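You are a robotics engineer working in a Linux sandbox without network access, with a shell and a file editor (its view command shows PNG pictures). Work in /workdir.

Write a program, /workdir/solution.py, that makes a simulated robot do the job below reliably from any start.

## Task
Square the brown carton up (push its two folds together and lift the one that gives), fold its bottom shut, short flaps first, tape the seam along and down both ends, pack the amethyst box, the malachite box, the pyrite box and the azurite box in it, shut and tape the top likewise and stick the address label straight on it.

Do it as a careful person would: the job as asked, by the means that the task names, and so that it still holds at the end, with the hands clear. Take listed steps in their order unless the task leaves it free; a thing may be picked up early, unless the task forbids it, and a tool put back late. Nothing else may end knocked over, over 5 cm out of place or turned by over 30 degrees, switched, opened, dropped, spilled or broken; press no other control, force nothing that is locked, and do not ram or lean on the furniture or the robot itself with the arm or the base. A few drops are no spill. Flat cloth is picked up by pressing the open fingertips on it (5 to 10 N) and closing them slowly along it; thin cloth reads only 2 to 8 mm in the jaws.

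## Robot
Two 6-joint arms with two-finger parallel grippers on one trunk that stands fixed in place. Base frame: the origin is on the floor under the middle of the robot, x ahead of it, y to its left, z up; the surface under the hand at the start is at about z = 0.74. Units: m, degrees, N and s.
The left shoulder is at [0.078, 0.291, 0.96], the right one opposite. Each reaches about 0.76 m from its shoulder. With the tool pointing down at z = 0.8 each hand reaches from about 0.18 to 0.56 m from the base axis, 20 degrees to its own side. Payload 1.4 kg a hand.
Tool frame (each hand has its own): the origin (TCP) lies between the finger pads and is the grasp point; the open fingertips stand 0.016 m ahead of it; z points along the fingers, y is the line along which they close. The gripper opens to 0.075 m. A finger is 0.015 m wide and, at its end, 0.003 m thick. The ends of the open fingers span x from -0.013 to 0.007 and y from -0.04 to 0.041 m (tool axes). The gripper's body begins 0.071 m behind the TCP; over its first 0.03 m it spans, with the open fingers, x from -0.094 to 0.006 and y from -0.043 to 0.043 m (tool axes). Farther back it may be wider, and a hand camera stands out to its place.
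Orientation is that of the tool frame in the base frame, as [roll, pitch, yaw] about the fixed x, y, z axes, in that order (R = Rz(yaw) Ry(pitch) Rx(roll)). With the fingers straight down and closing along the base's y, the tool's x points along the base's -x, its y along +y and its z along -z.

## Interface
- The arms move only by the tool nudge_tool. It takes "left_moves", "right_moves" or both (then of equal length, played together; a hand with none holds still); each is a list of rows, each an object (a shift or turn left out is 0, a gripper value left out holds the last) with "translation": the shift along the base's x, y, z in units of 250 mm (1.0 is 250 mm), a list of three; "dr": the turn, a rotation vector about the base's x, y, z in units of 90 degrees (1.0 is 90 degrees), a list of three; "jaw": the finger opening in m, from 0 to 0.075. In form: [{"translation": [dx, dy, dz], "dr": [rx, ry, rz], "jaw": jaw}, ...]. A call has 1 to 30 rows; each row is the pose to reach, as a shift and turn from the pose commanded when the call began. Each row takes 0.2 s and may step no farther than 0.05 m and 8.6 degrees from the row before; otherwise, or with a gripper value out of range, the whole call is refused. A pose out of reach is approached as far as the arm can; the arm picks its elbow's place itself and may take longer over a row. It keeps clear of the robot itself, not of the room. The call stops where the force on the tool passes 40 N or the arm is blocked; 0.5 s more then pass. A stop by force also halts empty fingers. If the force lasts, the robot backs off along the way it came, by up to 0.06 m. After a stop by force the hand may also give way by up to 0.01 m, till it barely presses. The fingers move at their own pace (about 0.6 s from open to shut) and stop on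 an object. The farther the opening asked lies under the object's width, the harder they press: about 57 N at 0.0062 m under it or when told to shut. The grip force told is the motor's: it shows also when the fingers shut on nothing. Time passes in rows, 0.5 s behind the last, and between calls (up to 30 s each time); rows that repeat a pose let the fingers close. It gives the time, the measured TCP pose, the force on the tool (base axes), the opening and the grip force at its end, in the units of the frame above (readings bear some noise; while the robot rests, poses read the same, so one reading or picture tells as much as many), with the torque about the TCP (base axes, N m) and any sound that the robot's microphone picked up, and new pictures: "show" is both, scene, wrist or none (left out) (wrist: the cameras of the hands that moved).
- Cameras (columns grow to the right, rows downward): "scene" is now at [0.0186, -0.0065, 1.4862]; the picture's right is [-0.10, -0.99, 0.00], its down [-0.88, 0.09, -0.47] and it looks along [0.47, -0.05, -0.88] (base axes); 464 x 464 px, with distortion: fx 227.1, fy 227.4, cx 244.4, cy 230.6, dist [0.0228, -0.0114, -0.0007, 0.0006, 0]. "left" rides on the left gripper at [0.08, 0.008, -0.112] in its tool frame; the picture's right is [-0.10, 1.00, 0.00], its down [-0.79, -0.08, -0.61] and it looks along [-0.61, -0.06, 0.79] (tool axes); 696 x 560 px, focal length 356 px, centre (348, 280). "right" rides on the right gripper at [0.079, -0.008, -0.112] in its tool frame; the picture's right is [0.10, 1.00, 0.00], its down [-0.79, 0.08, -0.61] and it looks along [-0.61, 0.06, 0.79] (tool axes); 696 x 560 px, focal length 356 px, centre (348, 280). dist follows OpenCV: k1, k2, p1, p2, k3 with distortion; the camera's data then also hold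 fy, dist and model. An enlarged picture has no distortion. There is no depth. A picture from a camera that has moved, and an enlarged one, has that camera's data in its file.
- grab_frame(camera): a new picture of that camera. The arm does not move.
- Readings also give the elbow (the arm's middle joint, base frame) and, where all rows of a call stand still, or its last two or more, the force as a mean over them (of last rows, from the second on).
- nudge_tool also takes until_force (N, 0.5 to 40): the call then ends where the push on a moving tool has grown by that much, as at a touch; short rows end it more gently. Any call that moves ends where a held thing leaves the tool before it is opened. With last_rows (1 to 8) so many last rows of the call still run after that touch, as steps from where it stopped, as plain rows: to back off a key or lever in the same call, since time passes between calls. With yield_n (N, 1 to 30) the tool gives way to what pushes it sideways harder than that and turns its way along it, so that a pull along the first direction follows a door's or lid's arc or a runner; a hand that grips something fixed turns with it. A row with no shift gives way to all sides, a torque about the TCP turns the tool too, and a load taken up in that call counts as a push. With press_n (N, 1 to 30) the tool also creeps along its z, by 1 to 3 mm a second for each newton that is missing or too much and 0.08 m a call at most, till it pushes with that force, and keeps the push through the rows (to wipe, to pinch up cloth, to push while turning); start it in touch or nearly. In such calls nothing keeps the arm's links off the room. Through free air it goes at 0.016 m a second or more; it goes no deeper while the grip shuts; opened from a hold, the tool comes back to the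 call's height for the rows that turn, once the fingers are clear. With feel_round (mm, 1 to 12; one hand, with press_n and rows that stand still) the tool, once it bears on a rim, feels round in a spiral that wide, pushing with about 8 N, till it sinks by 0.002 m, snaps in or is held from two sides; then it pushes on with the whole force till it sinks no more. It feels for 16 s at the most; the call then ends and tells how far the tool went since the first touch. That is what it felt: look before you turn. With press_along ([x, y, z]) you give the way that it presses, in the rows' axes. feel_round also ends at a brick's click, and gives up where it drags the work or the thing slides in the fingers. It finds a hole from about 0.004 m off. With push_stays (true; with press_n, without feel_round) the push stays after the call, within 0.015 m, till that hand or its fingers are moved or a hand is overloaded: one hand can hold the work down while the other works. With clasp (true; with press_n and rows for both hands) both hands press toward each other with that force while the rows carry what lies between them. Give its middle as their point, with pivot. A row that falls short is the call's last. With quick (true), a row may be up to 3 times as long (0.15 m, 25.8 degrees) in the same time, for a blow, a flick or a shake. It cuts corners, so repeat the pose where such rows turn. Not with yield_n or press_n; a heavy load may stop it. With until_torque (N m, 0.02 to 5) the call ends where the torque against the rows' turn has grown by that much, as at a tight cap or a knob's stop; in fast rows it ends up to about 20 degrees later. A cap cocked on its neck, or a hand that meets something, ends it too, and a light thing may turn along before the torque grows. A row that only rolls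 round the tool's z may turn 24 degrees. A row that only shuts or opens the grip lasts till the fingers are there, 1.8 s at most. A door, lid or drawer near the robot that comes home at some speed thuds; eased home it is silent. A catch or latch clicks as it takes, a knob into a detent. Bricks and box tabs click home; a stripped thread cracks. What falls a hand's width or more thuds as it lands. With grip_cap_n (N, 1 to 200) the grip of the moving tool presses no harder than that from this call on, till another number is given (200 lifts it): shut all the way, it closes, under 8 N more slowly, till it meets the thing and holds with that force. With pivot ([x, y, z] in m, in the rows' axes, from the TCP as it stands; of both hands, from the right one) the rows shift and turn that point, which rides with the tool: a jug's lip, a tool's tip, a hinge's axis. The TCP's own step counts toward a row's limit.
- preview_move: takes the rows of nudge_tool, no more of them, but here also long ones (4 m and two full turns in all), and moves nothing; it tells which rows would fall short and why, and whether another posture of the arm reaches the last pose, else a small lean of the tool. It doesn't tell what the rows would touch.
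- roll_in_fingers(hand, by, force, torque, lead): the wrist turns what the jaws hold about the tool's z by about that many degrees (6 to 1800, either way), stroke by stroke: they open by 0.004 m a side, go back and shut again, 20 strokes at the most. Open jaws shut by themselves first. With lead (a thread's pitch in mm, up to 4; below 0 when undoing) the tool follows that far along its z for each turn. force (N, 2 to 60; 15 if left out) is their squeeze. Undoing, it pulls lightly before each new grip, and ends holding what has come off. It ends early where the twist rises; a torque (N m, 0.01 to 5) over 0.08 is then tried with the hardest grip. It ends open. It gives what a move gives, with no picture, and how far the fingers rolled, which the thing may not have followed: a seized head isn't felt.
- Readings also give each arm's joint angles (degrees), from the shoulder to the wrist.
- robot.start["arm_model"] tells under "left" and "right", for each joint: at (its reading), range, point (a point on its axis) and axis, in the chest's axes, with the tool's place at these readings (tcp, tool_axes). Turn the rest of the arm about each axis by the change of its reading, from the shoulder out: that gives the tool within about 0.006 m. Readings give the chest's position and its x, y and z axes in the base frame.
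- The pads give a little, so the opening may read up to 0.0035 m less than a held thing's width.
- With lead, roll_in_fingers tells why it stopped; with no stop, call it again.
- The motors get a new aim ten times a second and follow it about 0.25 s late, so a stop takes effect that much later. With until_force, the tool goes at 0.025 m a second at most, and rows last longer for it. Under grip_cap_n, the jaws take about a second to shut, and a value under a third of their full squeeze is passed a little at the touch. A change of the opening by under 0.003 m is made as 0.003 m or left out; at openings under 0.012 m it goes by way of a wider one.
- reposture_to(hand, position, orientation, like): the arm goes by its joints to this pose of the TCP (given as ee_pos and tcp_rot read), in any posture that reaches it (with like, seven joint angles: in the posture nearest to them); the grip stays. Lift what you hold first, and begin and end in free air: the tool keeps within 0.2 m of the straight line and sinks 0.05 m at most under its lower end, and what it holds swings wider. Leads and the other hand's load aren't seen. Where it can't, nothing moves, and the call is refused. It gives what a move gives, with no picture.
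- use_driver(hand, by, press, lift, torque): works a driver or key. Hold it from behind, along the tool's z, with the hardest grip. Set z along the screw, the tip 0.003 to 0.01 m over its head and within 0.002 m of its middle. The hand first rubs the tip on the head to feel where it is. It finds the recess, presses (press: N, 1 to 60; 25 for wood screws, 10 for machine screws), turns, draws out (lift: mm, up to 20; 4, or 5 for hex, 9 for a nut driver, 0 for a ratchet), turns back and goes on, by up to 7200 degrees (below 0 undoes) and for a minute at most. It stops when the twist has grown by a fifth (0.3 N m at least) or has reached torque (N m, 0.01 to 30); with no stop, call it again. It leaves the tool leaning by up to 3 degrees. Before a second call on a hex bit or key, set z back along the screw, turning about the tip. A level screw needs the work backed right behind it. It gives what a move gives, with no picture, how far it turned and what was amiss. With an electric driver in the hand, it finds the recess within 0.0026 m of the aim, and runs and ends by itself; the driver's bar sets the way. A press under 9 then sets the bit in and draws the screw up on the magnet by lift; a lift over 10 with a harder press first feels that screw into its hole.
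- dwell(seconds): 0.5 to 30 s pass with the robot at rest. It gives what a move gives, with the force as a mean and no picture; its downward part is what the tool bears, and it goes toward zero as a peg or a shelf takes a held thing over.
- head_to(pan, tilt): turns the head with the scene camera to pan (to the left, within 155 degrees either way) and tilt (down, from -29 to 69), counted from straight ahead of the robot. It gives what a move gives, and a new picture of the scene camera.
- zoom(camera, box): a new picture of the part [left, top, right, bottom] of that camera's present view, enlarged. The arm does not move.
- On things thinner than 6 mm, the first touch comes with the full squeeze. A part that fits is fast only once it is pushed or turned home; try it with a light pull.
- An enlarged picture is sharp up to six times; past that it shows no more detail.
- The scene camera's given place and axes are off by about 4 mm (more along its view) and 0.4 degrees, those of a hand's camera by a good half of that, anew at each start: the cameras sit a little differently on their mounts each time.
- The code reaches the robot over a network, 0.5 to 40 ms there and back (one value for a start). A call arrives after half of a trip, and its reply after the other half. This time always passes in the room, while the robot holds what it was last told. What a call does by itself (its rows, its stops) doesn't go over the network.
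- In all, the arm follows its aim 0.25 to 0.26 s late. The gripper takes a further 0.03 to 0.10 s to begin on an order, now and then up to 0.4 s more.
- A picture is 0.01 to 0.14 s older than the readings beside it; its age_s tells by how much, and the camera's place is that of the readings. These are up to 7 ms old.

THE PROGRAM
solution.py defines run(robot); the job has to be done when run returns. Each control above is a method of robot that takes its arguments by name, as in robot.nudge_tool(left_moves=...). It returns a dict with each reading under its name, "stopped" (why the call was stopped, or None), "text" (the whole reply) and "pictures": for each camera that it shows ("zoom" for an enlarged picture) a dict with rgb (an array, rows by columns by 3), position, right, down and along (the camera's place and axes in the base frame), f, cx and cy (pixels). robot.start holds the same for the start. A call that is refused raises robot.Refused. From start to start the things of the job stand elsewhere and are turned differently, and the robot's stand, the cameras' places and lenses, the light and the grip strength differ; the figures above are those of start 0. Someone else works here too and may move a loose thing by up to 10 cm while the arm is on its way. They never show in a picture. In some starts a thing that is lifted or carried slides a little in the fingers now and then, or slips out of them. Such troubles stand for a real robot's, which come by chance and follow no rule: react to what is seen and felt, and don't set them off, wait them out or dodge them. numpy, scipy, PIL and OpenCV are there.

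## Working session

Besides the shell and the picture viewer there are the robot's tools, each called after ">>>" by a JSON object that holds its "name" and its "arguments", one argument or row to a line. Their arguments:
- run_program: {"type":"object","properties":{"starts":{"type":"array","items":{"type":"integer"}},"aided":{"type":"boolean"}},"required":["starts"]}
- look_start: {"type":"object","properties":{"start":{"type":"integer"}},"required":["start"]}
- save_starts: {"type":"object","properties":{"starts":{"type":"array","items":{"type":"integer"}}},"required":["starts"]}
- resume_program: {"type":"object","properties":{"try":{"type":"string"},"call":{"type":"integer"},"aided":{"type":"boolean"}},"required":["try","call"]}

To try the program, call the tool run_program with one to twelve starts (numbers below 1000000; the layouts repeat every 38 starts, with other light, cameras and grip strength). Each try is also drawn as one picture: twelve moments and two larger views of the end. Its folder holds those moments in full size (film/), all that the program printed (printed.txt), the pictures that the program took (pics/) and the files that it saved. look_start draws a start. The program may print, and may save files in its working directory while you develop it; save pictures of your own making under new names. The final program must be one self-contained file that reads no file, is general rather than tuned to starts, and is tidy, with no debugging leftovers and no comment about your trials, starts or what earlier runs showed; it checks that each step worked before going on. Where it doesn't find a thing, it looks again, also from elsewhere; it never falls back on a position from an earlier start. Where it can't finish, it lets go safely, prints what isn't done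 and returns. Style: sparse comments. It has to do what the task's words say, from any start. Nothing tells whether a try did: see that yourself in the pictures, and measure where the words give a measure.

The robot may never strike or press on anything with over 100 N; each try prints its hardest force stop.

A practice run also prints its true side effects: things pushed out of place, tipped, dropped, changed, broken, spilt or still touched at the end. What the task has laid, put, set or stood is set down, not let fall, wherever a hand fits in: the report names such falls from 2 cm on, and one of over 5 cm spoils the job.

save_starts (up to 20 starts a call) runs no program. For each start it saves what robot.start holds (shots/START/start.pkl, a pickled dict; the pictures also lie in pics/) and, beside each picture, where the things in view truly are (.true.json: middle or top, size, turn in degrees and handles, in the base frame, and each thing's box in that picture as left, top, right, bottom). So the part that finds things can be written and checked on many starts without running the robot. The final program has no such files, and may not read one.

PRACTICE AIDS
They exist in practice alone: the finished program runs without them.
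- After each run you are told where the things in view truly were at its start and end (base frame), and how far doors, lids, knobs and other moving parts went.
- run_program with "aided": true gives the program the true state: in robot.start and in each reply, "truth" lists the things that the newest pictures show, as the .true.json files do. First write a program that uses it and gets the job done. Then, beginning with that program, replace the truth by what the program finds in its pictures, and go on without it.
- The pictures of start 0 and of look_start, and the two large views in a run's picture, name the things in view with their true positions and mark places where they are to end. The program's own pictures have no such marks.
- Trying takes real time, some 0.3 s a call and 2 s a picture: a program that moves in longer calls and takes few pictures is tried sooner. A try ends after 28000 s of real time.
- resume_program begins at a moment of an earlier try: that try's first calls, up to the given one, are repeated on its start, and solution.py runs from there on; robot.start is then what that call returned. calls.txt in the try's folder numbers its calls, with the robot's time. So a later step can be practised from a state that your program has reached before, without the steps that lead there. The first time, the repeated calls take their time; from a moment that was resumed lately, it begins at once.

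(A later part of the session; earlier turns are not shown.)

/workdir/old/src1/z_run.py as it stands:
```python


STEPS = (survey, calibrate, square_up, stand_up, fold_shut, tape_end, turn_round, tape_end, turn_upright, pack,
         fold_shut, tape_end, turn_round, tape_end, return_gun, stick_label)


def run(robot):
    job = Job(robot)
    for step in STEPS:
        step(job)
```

```bash
cd /workdir && ls && wc -l src/*.py && cat src/z_run.py && cat src/zz_dev.py
```

```text
exp
old
pics
runs
shots
solution.py
src
start0
tools
  153 src/a_kin.py
   41 src/a_shape.py
  162 src/b_bot.py
  145 src/c_things.py
  329 src/d_eye.py
  181 src/e_job.py
  344 src/f_open.py
  112 src/g_flaps.py
  210 src/h_boxes.py
  199 src/i_tape.py
   83 src/j_label.py
   83 src/z_run.py
   98 src/zz_dev.py
 2140 total


# --------------------------------------------------------------------- run

def try_to(action, *arguments):
    try:
        action(*arguments)
    except Trouble as trouble:
        print(trouble)


def draw_back(job, hand):
    """Takes the push off a hand and brings it clear of the work; it keeps a load."""
    bot = job.bot
    has_gun = hand == 'right' and job.gun_grip is not None
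    p, R = bot.read(hand)
    p = p + UP * (0.035 if has_gun else 0.005)
    bot.go({hand: (p, R, None)}, step=0.01)
    if not bot.load[hand] and 0.001 < bot.width(hand) < 0.02 and (hand, job.label_state) != ('left', 'held'):
        bot.grip(hand, 0.03)
    for way in (UP * 0.06,) if has_gun else (R[:, 2] * -0.05, UP * 0.04):
        if p[2] < 1.0 and room(hand, (p + way, R)) > 2:
            p = p + way
            bot.go({hand: (p, R, None)}, step=0.012)


def let_go_safely(job):
    """Sets down what the hands still hold, and parks them."""
    bot = job.bot
    for hand in HANDS:
        if bot.width(hand) < 0.012:
            bot.load[hand] = ()
    if not bot.load['right']:
        job.gun_grip = None
    for hand in HANDS:
        try_to(draw_back, job, hand)
    for hand in HANDS:
        if hand == 'right' and job.gun_grip is not None:
            try_to(put_gun, job, gun_stand(job))
        elif bot.load[hand]:
            try_to(put_box, job, *job.held_box)
    try_to(job.park)


def recover(job):
    let_go_safely(job)
    if job.spot is not None:
        if job.carton.stance != 'flat' or job.former is not None:
            job.recognise()
        job.look_round()


SHUTTING = (('fold the short flaps', fold_short_flaps), ('fold the long flaps', fold_long_flaps), ('tape one end', tape_end),
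            ('turn the carton round', turn_round), ('tape the other end', tape_end))
STEPS = (('find the things', survey), ('find the fingertips', calibrate), ('square the carton up', square_up),
         ('stand it bottom up', stand_up), *((f'{what} (bottom)', step) for what, step in SHUTTING),
         ('turn it upright', turn_upright), ('pack the boxes', pack), *((f'{what} (top)', step) for what, step in SHUTTING),
         ('stick the label on', stick_label), ('put the tape gun back', return_gun))


def carry_out(job, what, step):
    for job.attempt in range(5):
        try:
            if job.attempt:
                recover(job)
            step(job)
            return True
        except Trouble as trouble:
            print(f'{what}: {trouble}')
    return False


def run(robot):
    job = Job(robot)
    for done, (what, step) in enumerate(STEPS):
        if not carry_out(job, what, step):
            let_go_safely(job)
            if job.gun is not None and job.gun_home is not None and step is not return_gun:
                try_to(return_gun, job)
                let_go_safely(job)
            print('Not done: ' + '; '.join(what for what, _ in STEPS[done:]))
            return
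    print('All done.')


import pickle, glob, builtins, traceback, os
np.set_printoptions(precision=3, suppress=True, linewidth=200)
def log(*a):
    with open('log.txt', 'a') as f: builtins.print(*a, file=f)
print = log
KNOWN = {}
def truth(b):
    d = {t['name'].replace('brown carton', 'C'): t for t in b.now.get('truth') or []}; KNOWN.update(d); return d
def tcarton(d):
    for a, c in (('C', 'C back wall'), ('C left wall', 'C right wall'), ('C left top flap', 'C right top flap'), ('C left bottom flap', 'C right bottom flap'), ('C front top flap', 'C back top flap'), ('C front bottom flap', 'C back bottom flap')):
        if a in d and c in d: k = 'pivot' if 'flap' in a else 'centre'; return (vec(*d[a][k]) + vec(*d[c][k])) / 2
def tstate(b):
    d = truth(b); m = tcarton(d); s = '' if m is None else 'C' + mm(m)
    if 'C' in d: s += f" y{d['C']['yaw']:.0f} t{d['C']['tilt']}"
    g = lambda n: f"{d[n]['now']:.0f}" if n in d else '?'
    s += ' W' + g('C left wall')
    for e in ('bottom', 'top'): s += f' {e[0].upper()}' + '/'.join(g(f'C {w} {e} flap') for w in ('left', 'right', 'front', 'back'))
    return s
def inside(b):
    d = truth(b)
    if 'C inside' not in KNOWN: return '?'
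    c = KNOWN['C inside']; P = vec(*c.get('centre', c.get('top'))); yaw = wrap(c['yaw'] - 90, 180)
    return ' '.join(f"{n[:3]}{mm((rot(UP, -yaw) @ (vec(*d[n + ' box']['centre']) - level(P))) * vec(1, -1, 1))}y{wrap(d[n + ' box']['yaw'] - yaw, 180):.0f}" for n in BOXES if n + ' box' in d and apart(d[n + ' box']['centre'], P) < 0.12)
def mm(v): return '[' + ' '.join(f'{x*1000:.0f}' for x in v) + ']'
def caller():
    return '<'.join(f.name for f in traceback.extract_stack()[::-1] if f.name[0] not in '<_' and f.name not in ('caller', 'go', 'play', 'run', 'look', 'attempt', 'carry_out'))[:48]
def rollpos(b):
    if JOB.gun_grip is not WORKING: return ''
    c = JOB.carton; d = b.point('right', WORKING.in_hand(ROLLER)) - c.at(); return 'R' + mm((d @ c.right, d @ c.ahead, d[2]))
_play = Bot.play
def _p(self, paths, **o):
    for h, path in paths.items():
        w = min(path, key=lambda p: room(h, p))
        if room(h, w) < 1.5: log('   !! reach', caller(), h, round(room(h, w)), np.round(joints(h, w[0], w[1])[0]))
    try: _play(self, paths, **o)
    finally:
        with open('moves.txt', 'a') as f: builtins.print(f"{self.now['t']:.0f}", caller()[:30], *[f"{h[0]}{mm(self.point(h))} e{mm(self.read(h)[0]-self.aim[h][0])} w{self.width(h)*1000:.0f}" for h in paths], rollpos(self), tstate(self), self.now.pop('sound', ''), file=f)
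Bot.play = _p
_Pic = Picture.__init__
def _pi(self, data, shade=None): _Pic(self, data, shade); self.data = data
Picture.__init__ = _pi
SHOTS = []
def _keep(job, pic, kind):
    os.makedirs('looks', exist_ok=True); b = job.bot
    n = f"looks/{b.now['t']:07.1f}_{len(SHOTS):03d}.pkl"; SHOTS.append(n)
    pickle.dump(dict(data=pic.data, shade=pic.shade, who=caller(), kind=kind, now={k: v for k, v in b.now.items() if k not in ('pictures', 'text')},
                     offset={h: v.copy() for h, v in b.offset.items()}, things=freeze(dict(carton=job.carton, gun=job.gun, label=job.label, **job.boxes))), open(n, 'wb'))
    return pic
def freeze(o):
    if isinstance(o, Thing): return ('THING', type(o).__name__, dict(o.__dict__))
    if isinstance(o, Picture): return ('PIC', o.data)
    if isinstance(o, dict): return {k: freeze(v) for k, v in o.items()}
    return o
def thaw(o):
    if isinstance(o, tuple) and len(o) and isinstance(o[0], str) and o[0] == 'THING': return globals()[o[1]](**{k: v for k, v in o[2].items() if k != 'front'})
    if isinstance(o, tuple) and len(o) and isinstance(o[0], str) and o[0] == 'PIC': return Picture(o[1])
    if isinstance(o, dict): return {k: thaw(v) for k, v in o.items()}
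    return o
_look, _lookf, _see = Job.look, Job.look_from, Job.see_carton
Job.look = lambda self, *a: _keep(self, _look(self, *a), 'scene')
Job.look_from = lambda self, h: _keep(self, _lookf(self, h), h)
_fc = fit_carton
def fit_carton(pic, guess, wide):
    r, sc = _fc(pic, guess, wide); b = JOB.bot; m = tcarton(truth(b))
    e = '' if r is None or m is None else mm((r.centre + KNOWN.get('cam', 0) - m)[:2])
    log(f"  {b.now['t']:.0f} see {caller()[11:].replace('see_carton<', '')[:26]}", r and f'{r.stance[:2]}{mm(r.centre[:2])} y{r.yaw:.0f} s{r.skew:.0f}', f'sc{sc:.2f} err{e}', tstate(b))
    return r, sc
def _key(b): return (round(b.now['t'], 1), *b.now['left_ee_pos'], *b.now['right_ee_pos'])
def run(robot):
    global JOB
    job = JOB = Job(robot); b = job.bot; first = 0
    if b.now['t'] > 1:
        for fn in sorted(glob.glob('/workdir/runs/*/ck_*.pkl'))[::-1]:
            ck = pickle.load(open(fn, 'rb'))
            if abs(ck['key'][0] - b.now['t']) < 0.35 and np.allclose(ck['key'][1:], _key(b)[1:], atol=0.0012):
                job.__dict__.update(thaw(ck['job'])); b.__dict__.update(ck['bot']); KNOWN.update(ck['known']); first = ck['i']; log('resumed', fn); break
        else: log('NO CHECKPOINT'); return
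    for i, (what, step) in enumerate(STEPS):
        if i < first: continue
        pickle.dump(dict(key=_key(b), i=i, known=KNOWN, job=freeze({k: v for k, v in job.__dict__.items() if k not in ('robot', 'bot', 'held_box')}),
                         bot={k: v for k, v in b.__dict__.items() if k not in ('robot', 'now')}), open(f'ck_{i:02d}.pkl', 'wb'))
        if i >= LAST: break
        log(f"== {i} {step.__name__} t={b.now['t']}")
        try:
            if not carry_out(job, '  TROUBLE', step): let_go_safely(job); raise Trouble('gave up')
        except Exception as e:
            log('FAILED', repr(e) if isinstance(e, Trouble) else traceback.format_exc()[-900:]); log(tstate(b)); job.look((0.42, -0.1, 0.8), 0.8); return
        if i == 0 and b.now.get('truth'):
            d = truth(b); es = [vec(*d[n + ' box']['centre']) - k.centre for n, k in job.boxes.items() if n + ' box' in d]
            KNOWN['cam'] = level(np.mean(es, axis=0)) if es else np.zeros(3)
            if CHEAT:
                for h in HANDS: b.offset[h] = KNOWN['cam'].copy()
            log('  cam', mm(KNOWN['cam'][:2]), 'flat', mm(job.carton.centre[:2]), round(job.carton.yaw), job.carton.turned, 'spot', mm(job.spot[:2]), 'edge', round(job.table_from, 2), 'gun', mm(job.gun.centre[:2]), round(job.gun.yaw))
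        if step is calibrate: log('  offsets', *[mm(b.offset[h]) for h in HANDS])
    log('end', b.now['t'], tstate(b))
LAST = 99; CHEAT = False
```

>>> {"name": "run_program", "arguments": {
  "starts": [2,7,8,10,14,21,25,33],
  "aided": true
}}

```text
start 2: the program ran to its end; ended at 1392 s after 771 calls; force stops 0; side effects: none; picture: runs/092_start2/film.png
truly, at the start (base frame, m): brown carton middle [0.508, -0.002, 0.742], turned -87.0 degrees; amethyst box middle [0.393, 0.181, 0.757], turned -93.0 degrees; brown carton inside top [0.466, -0.005, 0.813], turned -87.0 degrees; malachite box middle [0.57, 0.215, 0.757], turned -116.0 degrees; pyrite box middle [0.414, 0.374, 0.757], turned -112.0 degrees; azurite box middle [0.421, 0.263, 0.757], turned -8.0 degrees; address label middle [0.672, 0.23, 0.815], turned -108.0 degrees; brown carton front bottom flap middle [0.425, -0.007, 0.742], turned to 0.0 degrees (shut 90.0, open 0.0); brown carton left bottom flap middle [0.427, 0.028, 0.748], turned to 0.0 degrees (shut 90.0, open 0.0); brown carton back bottom flap middle [0.432, -0.147, 0.751], turned to 0.0 degrees (shut 90.0, open 0.0); brown carton left wall middle [0.507, 0.033, 0.748], turned to 2.0 degrees (shut 90.0, open 0.0); brown carton back wall middle [0.516, -0.142, 0.751], turned to 178.0 degrees (shut 90.0, open 0.0); brown carton left top flap middle [0.586, 0.037, 0.748], turned to 0.0 degrees (shut 90.0, open 0.0); brown carton front top flap middle [0.592, 0.002, 0.742], turned to 0.0 degrees (shut 90.0, open 0.0); brown carton back top flap middle [0.6, -0.138, 0.751], turned to 0.0 degrees (shut 90.0, open 0.0)
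truly, at the end (base frame, m): brown carton middle [0.507, -0.109, 0.79], turned -31.0 degrees; amethyst box middle [0.43, -0.19, 0.763], turned -122.0 degrees; malachite box middle [0.508, -0.154, 0.763], turned 59.0 degrees; pyrite box middle [0.466, -0.129, 0.763], turned 59.0 degrees; azurite box middle [0.472, -0.216, 0.763], turned 58.0 degrees; address label middle [0.672, 0.23, 0.815], turned -108.0 degrees; brown carton back wall middle [0.431, -0.231, 0.79], turned to 88.8 degrees (shut 90.0, open 0.0); brown carton back top flap middle [0.449, -0.2, 0.838], turned to 90.9 degrees (shut 90.0, open 0.0); brown carton left top flap middle [0.407, -0.134, 0.827], turned to 101.6 degrees (shut 90.0, open 0.0); brown carton left wall middle [0.377, -0.115, 0.79], turned to 91.2 degrees (shut 90.0, open 0.0); brown carton back bottom flap middle [0.449, -0.2, 0.742], turned to 90.0 degrees (shut 90.0, open 0.0)
truly, parts that move: brown carton front bottom flap turns from 90 (shut) to 0 (open) degrees: 0 at the start, 0 to 91.1 on the way, 90 at the end; brown carton left bottom flap turns from 90 (shut) to 0 (open) degrees: 0 at the start, 0 to 161 on the way, 89.7 at the end; brown carton back bottom flap turns from 90 (shut) to 0 (open) degrees: 0 at the start, -9.9 to 90.7 on the way, 90 at the end; brown carton left wall turns from 90 (shut) to 0 (open) degrees: 2 at the start, 2 to 135 on the way, 91.2 at the end; brown carton back wall turns from 90 (shut) to 0 (open) degrees: 178 at the start, 45 to 178 on the way, 88.8 at the end; brown carton left top flap turns from 90 (shut) to 0 (open) degrees: 0 at the start, 0 to 165.9 on the way, 101.6 at the end; brown carton front top flap turns from 90 (shut) to 0 (open) degrees: 0 at the start, -0.1 to 90.9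 on the way, 90.9 at the end; brown carton back top flap turns from 90 (shut) to 0 (open) degrees: 0 at the start, -10 to 90.9 on the way, 90.9 at the end

start 7: the program ran to its end; ended at 216 s after 133 calls; force stops 0; side effects: none; picture: runs/092_start7/film.png
truly, at the start (base frame, m): amethyst box middle [0.317, 0.057, 0.757], turned 73.0 degrees; brown carton inside top [0.517, -0.192, 0.813], turned 103.0 degrees; malachite box middle [0.416, 0.266, 0.757], turned 102.0 degrees; pyrite box middle [0.625, -0.034, 0.757], turned -27.0 degrees; azurite box middle [0.45, 0.116, 0.757], turned 156.0 degrees; address label middle [0.581, 0.079, 0.815], turned -86.0 degrees; brown carton back top flap middle [0.362, -0.085, 0.751], turned to 0.0 degrees (shut 90.0, open 0.0); brown carton back wall middle [0.444, -0.066, 0.751], turned to 178.0 degrees (shut 90.0, open 0.0); brown carton front top flap middle [0.394, -0.221, 0.742], turned to 0.0 degrees (shut 90.0, open 0.0); brown carton right wall middle [0.435, -0.031, 0.744], turned to 2.0 degrees (shut 90.0, open 0.0); brown carton left top flap middle [0.406, -0.254, 0.748], turned to 0.0 degrees (shut 90.0, open 0.0); brown carton left wall middle [0.484, -0.236, 0.748], turned to 2.0 degrees (shut 90.0, open 0.0); brown carton back bottom flap middle [0.525, -0.046, 0.751], turned to 0.0 degrees (shut 90.0, open 0.0); brown carton right bottom flap middle [0.513, -0.013, 0.744], turned to -0.0 degrees (shut 90.0, open 0.0); brown carton front bottom flap middle [0.558, -0.182, 0.742], turned to 0.0 degrees (shut 90.0, open 0.0); brown carton left bottom flap middle [0.562, -0.217, 0.748], turned to 0.0 degrees (shut 90.0, open 0.0)
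truly, at the end (base frame, m): brown carton middle [0.34, -0.152, 0.742], turned 106.0 degrees; amethyst box middle [0.319, 0.228, 0.757], turned -179.0 degrees; brown carton inside top [0.38, -0.14, 0.814], turned 106.0 degrees; malachite box middle [0.416, 0.266, 0.757], turned 102.0 degrees; pyrite box middle [0.371, 0.143, 0.757], turned -4.0 degrees; azurite box middle [0.452, 0.116, 0.757], turned 156.0 degrees; address label middle [0.581, 0.079, 0.815], turned -86.0 degrees; brown carton left top flap middle [0.273, -0.208, 0.748], turned to 0.7 degrees (shut 90.0, open 0.0); brown carton front top flap middle [0.259, -0.175, 0.742], turned to -0.3 degrees (shut 90.0, open 0.0); red tape gun middle [0.479, -0.491, 0.769], turned 34.0 degrees; brown carton left wall middle [0.35, -0.185, 0.748], turned to 2.0 degrees (shut 90.0, open 0.0)
truly, parts that move: brown carton back top flap turns from 90 (shut) to 0 (open) degrees: 0 at the start, 0 to 0 on the way, 0 at the end; brown carton back wall turns from 90 (shut) to 0 (open) degrees: 178 at the start, 178 to 178 on the way, 178 at the end; brown carton front top flap turns from 90 (shut) to 0 (open) degrees: 0 at the start, -0.3 to 0 on the way, -0.3 at the end; brown carton right wall turns from 90 (shut) to 0 (open) degrees: 2 at the start, 2 to 2 on the way, 2 at the end; brown carton left top flap turns from 90 (shut) to 0 (open) degrees: 0 at the start, 0 to 0.7 on the way, 0.7 at the end; brown carton left wall turns from 90 (shut) to 0 (open) degrees: 2 at the start, 2 to 2 on the way, 2 at the end; brown carton back bottom flap turns from 90 (shut) to 0 (open) degrees: 0 at the start, 0 to 0 on the way, 0 at the end; brown carton right bottom flap turns from 90 (shut) to 0 (open) degrees: -0 at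 the start, -0 to -0 on the way, 0 at the end

start 8: the program ran to its end; ended at 532 s after 291 calls; force stops 0; side effects: none; picture: runs/092_start8/film.png
truly, at the start (base frame, m): brown carton middle [0.508, -0.171, 0.742], turned -128.0 degrees; amethyst box middle [0.341, 0.006, 0.757], turned -158.0 degrees; brown carton inside top [0.475, -0.145, 0.813], turned -128.0 degrees; malachite box middle [0.364, 0.126, 0.757], turned 101.0 degrees; pyrite box middle [0.522, 0.074, 0.757], turned -105.0 degrees; azurite box middle [0.489, 0.199, 0.757], turned 14.0 degrees; address label middle [0.65, 0.14, 0.815], turned -98.0 degrees; brown carton back bottom flap middle [0.356, -0.229, 0.751], turned to 0.0 degrees (shut 90.0, open 0.0); brown carton front bottom flap middle [0.442, -0.119, 0.742], turned to 0.0 degrees (shut 90.0, open 0.0); brown carton left bottom flap middle [0.467, -0.094, 0.748], turned to 0.0 degrees (shut 90.0, open 0.0); brown carton back wall middle [0.421, -0.281, 0.751], turned to 178.0 degrees (shut 90.0, open 0.0); brown carton left wall middle [0.53, -0.144, 0.748], turned to 2.0 degrees (shut 90.0, open 0.0); brown carton back top flap middle [0.487, -0.333, 0.751], turned to 0.0 degrees (shut 90.0, open 0.0); brown carton front top flap middle [0.574, -0.224, 0.742], turned to 0.0 degrees (shut 90.0, open 0.0); brown carton left top flap middle [0.593, -0.194, 0.748], turned to 0.0 degrees (shut 90.0, open 0.0); label feeder middle [0.676, 0.136, 0.777], turned -98.0 degrees
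truly, at the end (base frame, m): brown carton middle [0.467, -0.089, 0.859], turned 92.0 degrees; amethyst box middle [0.359, 0.294, 0.757], turned 180.0 degrees; brown carton inside top [0.396, -0.092, 0.901], turned 92.0 degrees; malachite box middle [0.362, 0.196, 0.757], turned 180.0 degrees; pyrite box middle [0.522, 0.074, 0.757], turned -105.0 degrees; azurite box middle [0.489, 0.199, 0.757], turned 14.0 degrees; address label middle [0.65, 0.14, 0.815], turned -98.0 degrees; brown carton left wall middle [0.4, -0.198, 0.859], turned to 89.4 degrees (shut 90.0, open 0.0); brown carton left bottom flap middle [0.399, -0.163, 0.896], turned to 101.5 degrees (shut 90.0, open 0.0); brown carton left top flap middle [0.4, -0.198, 0.779], turned to -0.0 degrees (shut 90.0, open 0.0)
truly, parts that move: brown carton back bottom flap turns from 90 (shut) to 0 (open) degrees: 0 at the start, -8.2 to 91.2 on the way, 91.1 at the end; brown carton front bottom flap turns from 90 (shut) to 0 (open) degrees: 0 at the start, 0 to 91 on the way, 91 at the end; brown carton left bottom flap turns from 90 (shut) to 0 (open) degrees: 0 at the start, 0 to 166.1 on the way, 101.5 at the end; brown carton back wall turns from 90 (shut) to 0 (open) degrees: 178 at the start, 45 to 178 on the way, 90.6 at the end; brown carton left wall turns from 90 (shut) to 0 (open) degrees: 2 at the start, 2 to 135 on the way, 89.4 at the end; brown carton back top flap turns from 90 (shut) to 0 (open) degrees: 0 at the start, -1.6 to 2.8 on the way, -1.5 at the end; brown carton front top flap turns from 90 (shut) to 0 (open) degrees: 0 at the start, 0 to 1.2 on the way, 0.4 at the end; brown carton left top flap turns from 90 (shut) to 0 (open) degrees: 0 at the start, 0 to 3.1 on the way,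 -0 at the end

start 10: the program ran to its end; ended at 403 s after 206 calls; force stops 0; side effects: none; picture: runs/092_start10/film.png
truly, at the start (base frame, m): brown carton middle [0.43, -0.145, 0.742], turned -83.0 degrees; amethyst box middle [0.422, 0.133, 0.757], turned -127.0 degrees; brown carton inside top [0.389, -0.151, 0.813], turned -83.0 degrees; malachite box middle [0.407, 0.224, 0.757], turned -174.0 degrees; pyrite box middle [0.53, 0.066, 0.757], turned -106.0 degrees; azurite box middle [0.537, 0.23, 0.757], turned 147.0 degrees; address label middle [0.648, 0.203, 0.815], turned -104.0 degrees; brown carton left bottom flap middle [0.347, -0.12, 0.748], turned to 0.0 degrees (shut 90.0, open 0.0); brown carton front bottom flap middle [0.347, -0.156, 0.742], turned to 0.0 degrees (shut 90.0, open 0.0); brown carton left wall middle [0.426, -0.11, 0.748], turned to 2.0 degrees (shut 90.0, open 0.0); brown carton back bottom flap middle [0.365, -0.295, 0.751], turned to 0.0 degrees (shut 90.0, open 0.0); brown carton left top flap middle [0.505, -0.101, 0.748], turned to 0.0 degrees (shut 90.0, open 0.0); brown carton back wall middle [0.448, -0.284, 0.751], turned to 178.0 degrees (shut 90.0, open 0.0); brown carton front top flap middle [0.514, -0.135, 0.742], turned to 0.0 degrees (shut 90.0, open 0.0); brown carton back top flap middle [0.531, -0.274, 0.751], turned to 0.0 degrees (shut 90.0, open 0.0); label feeder middle [0.673, 0.197, 0.777], turned -104.0 degrees
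truly, at the end (base frame, m): brown carton middle [0.329, -0.073, 0.854], turned -86.0 degrees; amethyst box middle [0.422, 0.133, 0.757], turned -127.0 degrees; brown carton inside top [0.4, -0.068, 0.899], turned -86.0 degrees; malachite box middle [0.407, 0.224, 0.757], turned -174.0 degrees; pyrite box middle [0.4, 0.319, 0.757], turned -177.0 degrees; azurite box middle [0.537, 0.23, 0.757], turned 147.0 degrees; address label middle [0.648, 0.203, 0.815], turned -104.0 degrees; brown carton right wall middle [0.408, -0.176, 0.857], turned to 89.2 degrees (shut 90.0, open 0.0); brown carton right bottom flap middle [0.405, -0.141, 0.895], turned to 100.7 degrees (shut 90.0, open 0.0)
truly, parts that move: brown carton left bottom flap turns from 90 (shut) to 0 (open) degrees: 0 at the start, 0 to 166.7 on the way, 101.2 at the end; brown carton front bottom flap turns from 90 (shut) to 0 (open) degrees: 0 at the start, 0 to 0.1 on the way, 0 at the end; brown carton left wall turns from 90 (shut) to 0 (open) degrees: 2 at the start, 2 to 135 on the way, 89.2 at the end; brown carton back bottom flap turns from 90 (shut) to 0 (open) degrees: 0 at the start, -9.3 to 0 on the way, -2.2 at the end; brown carton left top flap turns from 90 (shut) to 0 (open) degrees: 0 at the start, 0 to 1.2 on the way, 1 at the end; brown carton back wall turns from 90 (shut) to 0 (open) degrees: 178 at the start, 45 to 178 on the way, 90.8 at the end; brown carton front top flap turns from 90 (shut) to 0 (open) degrees: 0 at the start, 0 to 1.4 on the way, 1.3 at the end; brown carton back top flap turns from 90 (shut) to 0 (open) degrees: 0 at the start, 0 to 0.1 on the way, 0.1 at the end

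start 14: the program ran to its end; ended at 710 s after 454 calls; force stops 0; side effects: none; picture: runs/092_start14/film.png
truly, at the start (base frame, m): amethyst box middle [0.368, 0.113, 0.757], turned -16.0 degrees; brown carton inside top [0.459, -0.164, 0.813], turned -95.0 degrees; malachite box middle [0.476, 0.095, 0.757], turned -170.0 degrees; pyrite box middle [0.343, -0.071, 0.757], turned -169.0 degrees; azurite box middle [0.474, 0.221, 0.757], turned 54.0 degrees; address label middle [0.645, 0.121, 0.815], turned -73.0 degrees; brown carton left bottom flap middle [0.424, -0.126, 0.748], turned to 0.0 degrees (shut 90.0, open 0.0); brown carton front bottom flap middle [0.417, -0.161, 0.742], turned to 0.0 degrees (shut 90.0, open 0.0); brown carton left wall middle [0.504, -0.133, 0.748], turned to 2.0 degrees (shut 90.0, open 0.0); brown carton back bottom flap middle [0.406, -0.3, 0.751], turned to 0.0 degrees (shut 90.0, open 0.0); brown carton back wall middle [0.489, -0.307, 0.751], turned to 178.0 degrees (shut 90.0, open 0.0); brown carton left top flap middle [0.584, -0.139, 0.748], turned to 0.0 degrees (shut 90.0, open 0.0); brown carton front top flap middle [0.584, -0.175, 0.742], turned to 0.0 degrees (shut 90.0, open 0.0); brown carton back top flap middle [0.573, -0.314, 0.751], turned to 0.0 degrees (shut 90.0, open 0.0)
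truly, at the end (base frame, m): brown carton middle [0.33, -0.113, 0.79], turned 116.0 degrees; amethyst box middle [0.358, 0.202, 0.757], turned -2.0 degrees; brown carton inside top [0.394, -0.081, 0.748], turned 116.0 degrees; malachite box middle [0.476, 0.095, 0.757], turned -170.0 degrees; pyrite box middle [0.383, 0.297, 0.757], turned 177.0 degrees; azurite box middle [0.474, 0.221, 0.757], turned 54.0 degrees; address label middle [0.645, 0.121, 0.815], turned -73.0 degrees; red tape gun middle [0.501, -0.529, 0.769], turned 40.0 degrees; brown carton front top flap middle [0.33, -0.113, 0.874], turned to 0.8 degrees (shut 90.0, open 0.0)
truly, parts that move: brown carton left bottom flap turns from 90 (shut) to 0 (open) degrees: 0 at the start, 0 to 166.3 on the way, 98.6 at the end; brown carton front bottom flap turns from 90 (shut) to 0 (open) degrees: 0 at the start, 0 to 90.7 on the way, 90.6 at the end; brown carton left wall turns from 90 (shut) to 0 (open) degrees: 2 at the start, 2 to 135 on the way, 87.8 at the end; brown carton back bottom flap turns from 90 (shut) to 0 (open) degrees: 0 at the start, -14.9 to 90.6 on the way, 90.5 at the end; brown carton back wall turns from 90 (shut) to 0 (open) degrees: 178 at the start, 45 to 178 on the way, 92.2 at the end; brown carton left top flap turns from 90 (shut) to 0 (open) degrees: 0 at the start, 0 to 1.9 on the way, 1.3 at the end; brown carton front top flap turns from 90 (shut) to 0 (open) degrees: 0 at the start, -0.5 to 2.4 on the way, 0.8 at the end; brown carton back top flap turns from 90 (shut) to 0 (open) degrees: 0 at the start, -10.8 to 3.6 on the way, 1.4 at the end

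start 21: the program ran to its end; ended at 1475 s after 821 calls; force stops 0; side effects: none; picture: runs/092_start21/film.png
truly, at the start (base frame, m): brown carton middle [0.48, -0.13, 0.742], turned -98.0 degrees; amethyst box middle [0.342, 0.07, 0.757], turned 1.0 degrees; brown carton inside top [0.438, -0.125, 0.813], turned -98.0 degrees; malachite box middle [0.431, 0.186, 0.757], turned 99.0 degrees; pyrite box middle [0.446, 0.063, 0.757], turned 58.0 degrees; azurite box middle [0.419, 0.27, 0.757], turned 171.0 degrees; address label middle [0.632, 0.103, 0.815], turned -128.0 degrees; brown carton left bottom flap middle [0.406, -0.085, 0.748], turned to 0.0 degrees (shut 90.0, open 0.0); brown carton front bottom flap middle [0.397, -0.119, 0.742], turned to 0.0 degrees (shut 90.0, open 0.0); brown carton back bottom flap middle [0.379, -0.258, 0.751], turned to 0.0 degrees (shut 90.0, open 0.0); brown carton left wall middle [0.485, -0.096, 0.748], turned to 2.0 degrees (shut 90.0, open 0.0); brown carton back wall middle [0.462, -0.269, 0.751], turned to 178.0 degrees (shut 90.0, open 0.0); brown carton left top flap middle [0.564, -0.106, 0.748], turned to 0.0 degrees (shut 90.0, open 0.0); brown carton front top flap middle [0.563, -0.141, 0.742], turned to 0.0 degrees (shut 90.0, open 0.0); brown carton back top flap middle [0.545, -0.28, 0.751], turned to 0.0 degrees (shut 90.0, open 0.0); label feeder middle [0.653, 0.087, 0.777], turned -128.0 degrees
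truly, at the end (base frame, m): brown carton middle [0.462, -0.108, 0.79], turned -88.0 degrees; address label middle [0.386, -0.122, 0.839], turned 169.0 degrees; brown carton right wall middle [0.393, -0.217, 0.79], turned to 89.8 degrees (shut 90.0, open 0.0); brown carton right top flap middle [0.392, -0.183, 0.827], turned to 102.3 degrees (shut 90.0, open 0.0); brown carton back wall middle [0.319, -0.113, 0.79], turned to 90.2 degrees (shut 90.0, open 0.0); brown carton back top flap middle [0.354, -0.112, 0.837], turned to 91.1 degrees (shut 90.0, open 0.0)
truly, parts that move: brown carton left bottom flap turns from 90 (shut) to 0 (open) degrees: 0 at the start, 0 to 164.3 on the way, 89.7 at the end; brown carton front bottom flap turns from 90 (shut) to 0 (open) degrees: 0 at the start, -1.5 to 91.1 on the way, 90 at the end; brown carton back bottom flap turns from 90 (shut) to 0 (open) degrees: 0 at the start, -11.1 to 91.1 on the way, 90 at the end; brown carton left wall turns from 90 (shut) to 0 (open) degrees: 2 at the start, 2 to 135 on the way, 89.8 at the end; brown carton back wall turns from 90 (shut) to 0 (open) degrees: 178 at the start, 45 to 178 on the way, 90.2 at the end; brown carton left top flap turns from 90 (shut) to 0 (open) degrees: 0 at the start, 0 to 165.3 on the way, 103.3 at the end; brown carton front top flap turns from 90 (shut) to 0 (open) degrees: 0 at the start, -0.7 to 91.3 on the way, 91.2 at the end; brown carton back top flap turns from 90 (shut) to 0 (open) degrees: 0 at the start, -9 to 91.2 on the way, 91.1 at the end

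start 25: the program ran to its end; ended at 1578 s after 895 calls; force stops 0; side effects: none; picture: runs/092_start25/film.png
truly, at the start (base frame, m): brown carton middle [0.38, -0.085, 0.742], turned -90.0 degrees; amethyst box middle [0.243, 0.207, 0.757], turned -125.0 degrees; brown carton inside top [0.337, -0.085, 0.813], turned -90.0 degrees; malachite box middle [0.48, 0.277, 0.757], turned 17.0 degrees; pyrite box middle [0.351, 0.201, 0.757], turned 128.0 degrees; azurite box middle [0.358, 0.311, 0.757], turned 54.0 degrees; address label middle [0.51, 0.17, 0.815], turned -90.0 degrees; brown carton left bottom flap middle [0.3, -0.05, 0.748], turned to 0.0 degrees (shut 90.0, open 0.0); brown carton front bottom flap middle [0.296, -0.085, 0.742], turned to 0.0 degrees (shut 90.0, open 0.0); brown carton left wall middle [0.38, -0.05, 0.748], turned to 2.0 degrees (shut 90.0, open 0.0); brown carton left top flap middle [0.459, -0.05, 0.748], turned to 0.0 degrees (shut 90.0, open 0.0); brown carton back bottom flap middle [0.296, -0.225, 0.751], turned to 0.0 degrees (shut 90.0, open 0.0); brown carton front top flap middle [0.463, -0.085, 0.742], turned to 0.0 degrees (shut 90.0, open 0.0); brown carton back wall middle [0.38, -0.225, 0.751], turned to 178.0 degrees (shut 90.0, open 0.0); label feeder middle [0.536, 0.17, 0.777], turned -90.0 degrees; brown carton back top flap middle [0.463, -0.225, 0.751], turned to 0.0 degrees (shut 90.0, open 0.0)
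truly, at the end (base frame, m): brown carton middle [0.435, -0.05, 0.79], turned -84.0 degrees; amethyst box middle [0.399, -0.083, 0.763], turned 4.0 degrees; brown carton inside top [0.364, -0.057, 0.748], turned -84.0 degrees; malachite box middle [0.328, -0.089, 0.763], turned -176.0 degrees; pyrite box middle [0.324, -0.038, 0.763], turned -175.0 degrees; azurite box middle [0.398, -0.033, 0.763], turned -176.0 degrees; address label middle [0.51, 0.17, 0.815], turned -90.0 degrees; red tape gun middle [0.429, -0.454, 0.769], turned 44.0 degrees; brown carton right wall middle [0.374, -0.162, 0.79], turned to 91.0 degrees (shut 90.0, open 0.0); brown carton right top flap middle [0.371, -0.129, 0.821], turned to 112.0 degrees (shut 90.0, open 0.0); brown carton right bottom flap middle [0.371, -0.126, 0.745], turned to 89.7 degrees (shut 90.0, open 0.0)
truly, parts that move: brown carton left bottom flap turns from 90 (shut) to 0 (open) degrees: 0 at the start, 0 to 165.6 on the way, 89.7 at the end; brown carton front bottom flap turns from 90 (shut) to 0 (open) degrees: 0 at the start, 0 to 90.9 on the way, 90 at the end; brown carton left wall turns from 90 (shut) to 0 (open) degrees: 2 at the start, 2 to 135 on the way, 91 at the end; brown carton left top flap turns from 90 (shut) to 0 (open) degrees: 0 at the start, 0 to 167 on the way, 102.9 at the end; brown carton back bottom flap turns from 90 (shut) to 0 (open) degrees: 0 at the start, -8.2 to 91 on the way, 90 at the end; brown carton front top flap turns from 90 (shut) to 0 (open) degrees: 0 at the start, -0.5 to 91.5 on the way, 91.5 at the end; brown carton back wall turns from 90 (shut) to 0 (open) degrees: 178 at the start, 45 to 178 on the way, 89 at the end; brown carton back top flap turns from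 90 (shut) to 0 (open) degrees: 0 at the start, -8.5 to 91.4 on the way, 91 at the end

start 33: the program ran to its end; ended at 612 s after 326 calls; force stops 0; side effects: none; picture: runs/092_start33/film.png
truly, at the start (base frame, m): brown carton middle [0.48, -0.085, 0.742], turned -90.0 degrees; amethyst box middle [0.655, 0.055, 0.757], turned -53.0 degrees; brown carton inside top [0.437, -0.085, 0.813], turned -90.0 degrees; malachite box middle [0.489, 0.123, 0.757], turned 15.0 degrees; pyrite box middle [0.419, 0.302, 0.757], turned -88.0 degrees; azurite box middle [0.498, 0.241, 0.757], turned -171.0 degrees; address label middle [0.61, 0.17, 0.815], turned -90.0 degrees; brown carton front bottom flap middle [0.396, -0.085, 0.742], turned to 0.0 degrees (shut 90.0, open 0.0); brown carton left bottom flap middle [0.4, -0.05, 0.748], turned to 0.0 degrees (shut 90.0, open 0.0); brown carton back bottom flap middle [0.396, -0.225, 0.751], turned to 0.0 degrees (shut 90.0, open 0.0); brown carton left wall middle [0.48, -0.05, 0.748], turned to 2.0 degrees (shut 90.0, open 0.0); brown carton back wall middle [0.48, -0.225, 0.751], turned to 178.0 degrees (shut 90.0, open 0.0); brown carton left top flap middle [0.559, -0.05, 0.748], turned to 0.0 degrees (shut 90.0, open 0.0); brown carton front top flap middle [0.563, -0.085, 0.742], turned to 0.0 degrees (shut 90.0, open 0.0); brown carton back top flap middle [0.563, -0.225, 0.751], turned to 0.0 degrees (shut 90.0, open 0.0); label feeder middle [0.636, 0.17, 0.777], turned -90.0 degrees
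truly, at the end (base frame, m): brown carton middle [0.463, -0.078, 0.79], turned 90.0 degrees; amethyst box middle [0.369, 0.191, 0.757], turned -1.0 degrees; malachite box middle [0.489, 0.123, 0.757], turned 15.0 degrees; pyrite box middle [0.419, 0.302, 0.757], turned -88.0 degrees; azurite box middle [0.498, 0.241, 0.757], turned -171.0 degrees; address label middle [0.61, 0.17, 0.815], turned -90.0 degrees; red tape gun middle [0.53, -0.441, 0.769], turned 42.0 degrees
truly, parts that move: brown carton front bottom flap turns from 90 (shut) to 0 (open) degrees: 0 at the start, 0 to 90.6 on the way, 90.5 at the end; brown carton left bottom flap turns from 90 (shut) to 0 (open) degrees: 0 at the start, 0 to 165.4 on the way, 97.9 at the end; brown carton back bottom flap turns from 90 (shut) to 0 (open) degrees: 0 at the start, -12.3 to 90.7 on the way, 90.4 at the end; brown carton left wall turns from 90 (shut) to 0 (open) degrees: 2 at the start, 2 to 135 on the way, 87.2 at the end; brown carton back wall turns from 90 (shut) to 0 (open) degrees: 178 at the start, 45 to 178 on the way, 92.8 at the end; brown carton left top flap turns from 90 (shut) to 0 (open) degrees: 0 at the start, 0 to 1.4 on the way, 1.3 at the end; brown carton front top flap turns from 90 (shut) to 0 (open) degrees: 0 at the start, -3 to 3.1 on the way, 1.2 at the end; brown carton back top flap turns from 90 (shut) to 0 (open) degrees: 0 at the start, -1.6 to 5 on the way, -0.6 at the end
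```

```bash
cd /workdir && for s in 2 7 8 10 14 21 25 33; do echo "#### $s"; grep -E "^==|TROUBLE|FAILED|^end|cam |offsets|Error|!!" runs/092_start$s/log.txt | cut -c1-200; done
```

```text
#### 2
== 0 survey t=0.0
  cam [-9 -5] flat [519 -69] 3 False spot [450 -40] edge 0.36 gun [599 -492] 11
== 1 calibrate t=6.0
  offsets [-7 -5 0] [-13 3 0]
== 2 square_up t=13.6
== 3 stand_up t=117.9
   !! reach raise_up<stand_up left -7 [ 26.  63.  14.  81.  50. -55.]
   !! reach raise_up<stand_up left -4 [ 21.  58.  15.  87.  49. -61.]
== 4 fold_short_flaps t=150.4
   !! reach travel<travel<hover<fold_short_flaps left -2 [ 21.  51.  25.  85.  49. -62.]
== 5 fold_long_flaps t=191.0
== 6 tape_end t=248.8
  TROUBLE: the tape did not take
  TROUBLE: the roller slid off the end
== 7 turn_round t=544.4
  TROUBLE: the carton is not as expected
  TROUBLE: the carton is not as expected
  TROUBLE: the carton is not as expected
  TROUBLE: the carton is not as expected
== 8 tape_end t=659.5
== 9 turn_upright t=754.0
== 10 pack t=808.8
== 11 fold_short_flaps t=986.1
== 12 fold_long_flaps t=1036.5
== 13 tape_end t=1081.3
  TROUBLE: the tape did not take
== 14 turn_round t=1282.0
  TROUBLE: the carton is not as expected
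  TROUBLE: the carton is not as expected
  TROUBLE: the carton is not as expected
  TROUBLE: the carton is not as expected
  TROUBLE: the carton is not as expected
FAILED Trouble('gave up')
#### 7
== 0 survey t=0.0
  cam [1 5] flat [460 -143] 14 True spot [340 -140] edge 0.25 gun [479 -501] 35
== 1 calibrate t=5.2
  offsets [2 -3 0] [-3 11 0]
== 2 square_up t=14.4
   !! reach slide_flat<come_to_folds<push_open<square_up left -20 [ 48.  35. 119.  13.  81.  50.]
   !! reach slide_flat<come_to_folds<push_open<square_up right -8 [ 14.  21. 141.  11.  70.  17.]
  TROUBLE: a move ended early: left hand out of reach, approached as far as the arm can
   !! reach slide_flat<come_to_folds<push_open<square_up left -21 [ 47.  31. 125.   5.  82.  49.]
   !! reach slide_flat<come_to_folds<push_open<square_up right -6 [ 18.  19. 143.   4.  74.  22.]
  TROUBLE: a move ended early: left hand out of reach, approached as far as the arm can
   !! reach draw_back<try_to<let_go_safely<recover left -3 [ 47.  27. 125.   6.  81.  50.]
   !! reach draw_back<try_to<let_go_safely<recover right -2 [ 18.  17. 142.   6.  72.  22.]
   !! reach draw_back<try_to<let_go_safely<recover right 0 [ 17.  15. 142.   8.  71.  21.]
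   !! reach push_open<square_up left -10 [ 26.  19. 147.  -5.  69.  44.]
  TROUBLE: a move ended early: left hand out of reach, approached as far as the arm can
   !! reach push_open<square_up left -1 [ 29.  18. 143.   2.  75.  47.]
   !! reach push_open<square_up left -21 [ 29.  23. 144.  -3.  75.  47.]
  TROUBLE: a move ended early: left hand out of reach, approached as far as the arm can
   !! reach push_open<square_up left -8 [ 26.  19. 146.  -4.  70.  45.]
  TROUBLE: a move ended early: left hand out of reach, approached as far as the arm can
FAILED Trouble('gave up')
#### 8
== 0 survey t=0.0
  cam [-8 -3] flat [470 -224] -38 False spot [400 -70] edge 0.31 gun [571 -428] 32
== 1 calibrate t=5.2
  offsets [-7 -8 0] [-7 -0 0]
== 2 square_up t=12.9
== 3 stand_up t=164.7
== 4 fold_short_flaps t=196.7
== 5 fold_long_flaps t=239.2
== 6 tape_end t=286.1
== 7 turn_round t=399.2
== 8 tape_end t=423.7
  TROUBLE: a move ended early: stopped in row 4 (right hand): the held thing left the tool; the commanded pose is now the measured one
   !! reach travel<travel<take_gun<move_gun<tape_end right -25 [ -20.   80.   14.   83.   92. -143.]
  TROUBLE: a move ended early: right hand out of reach, approached as far as the arm can
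   !! reach travel<travel<take_gun<move_gun<tape_end right -25 [ -20.   80.   14.   83.   92. -143.]
  TROUBLE: a move ended early: right hand out of reach, approached as far as the arm can
   !! reach travel<travel<take_gun<move_gun<tape_end right -25 [ -20.   80.   14.   83.   92. -143.]
  TROUBLE: a move ended early: right hand out of reach, approached as far as the arm can
   !! reach travel<travel<take_gun<move_gun<tape_end right -25 [ -20.   80.   14.   83.   92. -143.]
  TROUBLE: a move ended early: right hand out of reach, approached as far as the arm can
FAILED Trouble('gave up')
#### 10
== 0 survey t=0.0
  cam [4 -1] flat [433 -214] 7 False spot [400 -80] edge 0.31 gun [564 -498] -14
== 1 calibrate t=5.3
  offsets [5 -7 0] [5 3 0]
== 2 square_up t=13.0
== 3 stand_up t=118.3
== 4 fold_short_flaps t=151.8
  TROUBLE: a short flap is not down
  TROUBLE: a short flap is not down
  TROUBLE: a short flap is not down
  TROUBLE: a short flap is not down
  TROUBLE: a short flap is not down
FAILED Trouble('gave up')
#### 14
== 0 survey t=0.0
  cam [11 -1] flat [487 -235] -4 False spot [380 -80] edge 0.29 gun [514 -523] 2
== 1 calibrate t=5.0
  offsets [13 -2 0] [7 2 0]
== 2 square_up t=14.7
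== 3 stand_up t=172.7
== 4 fold_short_flaps t=206.6
== 5 fold_long_flaps t=250.0
== 6 tape_end t=297.8
== 7 turn_round t=428.8
== 8 tape_end t=466.5
== 9 turn_upright t=567.6
== 10 pack t=623.5
  TROUBLE: not found: tape gun
  TROUBLE: not found: tape gun
  TROUBLE: not found: tape gun
  TROUBLE: not found: tape gun
  TROUBLE: not found: tape gun
FAILED Trouble('gave up')
#### 21
== 0 survey t=0.0
  cam [3 5] flat [468 -205] -7 False spot [390 -120] edge 0.3 gun [589 -500] 7
== 1 calibrate t=5.5
  offsets [7 2 0] [-3 10 0]
== 2 square_up t=14.5
== 3 stand_up t=138.9
== 4 fold_short_flaps t=170.8
== 5 fold_long_flaps t=210.9
  TROUBLE: a long flap still stands up
== 6 tape_end t=322.4
  TROUBLE: the roller of the tape gun is not to be seen
  TROUBLE: the roller slid off the end
  TROUBLE: the roller slid off the end
== 7 turn_round t=648.9
== 8 tape_end t=674.1
== 9 turn_upright t=766.4
== 10 pack t=820.8
== 11 fold_short_flaps t=997.9
== 12 fold_long_flaps t=1047.3
== 13 tape_end t=1092.0
== 14 turn_round t=1186.2
== 15 tape_end t=1223.2
== 16 stick_label t=1321.3
  TROUBLE: the label is not straight on the carton
  TROUBLE: the label is not straight on the carton
  TROUBLE: the label is not straight on the carton
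  TROUBLE: the label is not straight on the carton
  TROUBLE: the label is not straight on the carton
FAILED Trouble('gave up')
#### 25
== 0 survey t=0.0
  cam [-15 1] flat [395 -156] 0 False spot [370 -70] edge 0.21 gun [429 -457] 11
== 1 calibrate t=6.2
  offsets [-14 3 0] [-15 6 0]
== 2 square_up t=13.4
   !! reach slide_flat<come_to_folds<push_open<square_up right -11 [ -0.  20. 143.  16.  71.   2.]
   !! reach slide_flat<come_to_folds<push_open<square_up right -12 [ -0.  19. 144.  14.  70.   2.]
== 3 stand_up t=120.4
== 4 fold_short_flaps t=153.7
== 5 fold_long_flaps t=194.5
== 6 tape_end t=239.3
  TROUBLE: the roller slid off the end
== 7 turn_round t=425.3
== 8 tape_end t=460.5
== 9 turn_upright t=555.3
== 10 pack t=612.3
   !! reach let_go<straighten<pack left -5 [ 42.  13. 147. -14.  92.  68.]
  TROUBLE: a move ended early: left hand out of reach, approached as far as the arm can
   !! reach draw_back<try_to<let_go_safely<recover left -3 [ 43.  13. 145. -14.  92.  69.]
== 11 fold_short_flaps t=788.1
   !! reach take_by_ends<straighten<fold_short_flaps left -5 [ 41.  11. 149. -14.  92.  67.]
   !! reach settle<take_by_ends<straighten<fold_short_flaps left -5 [ 41.  11. 149. -14.  92.  67.]
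   !! reach take_by_ends<straighten<fold_short_flaps left -5 [ 43.  14. 144. -13.  92.  68.]
== 12 fold_long_flaps t=849.2
== 13 tape_end t=905.5
  TROUBLE: the roller slid off the end
  TROUBLE: the roller slid off the end
== 14 turn_round t=1170.5
== 15 tape_end t=1193.9
  TROUBLE: the roller slid off the end
  TROUBLE: the roller slid off the end
  TROUBLE: the roller slid off the end
  TROUBLE: the roller slid off the end
  TROUBLE: the roller slid off the end
FAILED Trouble('gave up')
#### 33
== 0 survey t=0.0
  cam [-6 -3] flat [486 -151] 0 False spot [400 -70] edge 0.31 gun [520 -446] 11
== 1 calibrate t=5.5
  offsets [-7 -15 0] [-8 -1 0]
== 2 square_up t=14.1
== 3 stand_up t=119.2
== 4 fold_short_flaps t=151.4
== 5 fold_long_flaps t=191.5
== 6 tape_end t=237.6
== 7 turn_round t=350.3
  TROUBLE: the carton is not as expected
== 8 tape_end t=395.4
== 9 turn_upright t=492.1
  TROUBLE: the carton is not as expected
  TROUBLE: the carton is not as expected
  TROUBLE: the carton is not as expected
  TROUBLE: the carton is not as expected
  TROUBLE: the carton is not as expected
FAILED Trouble('gave up')
```

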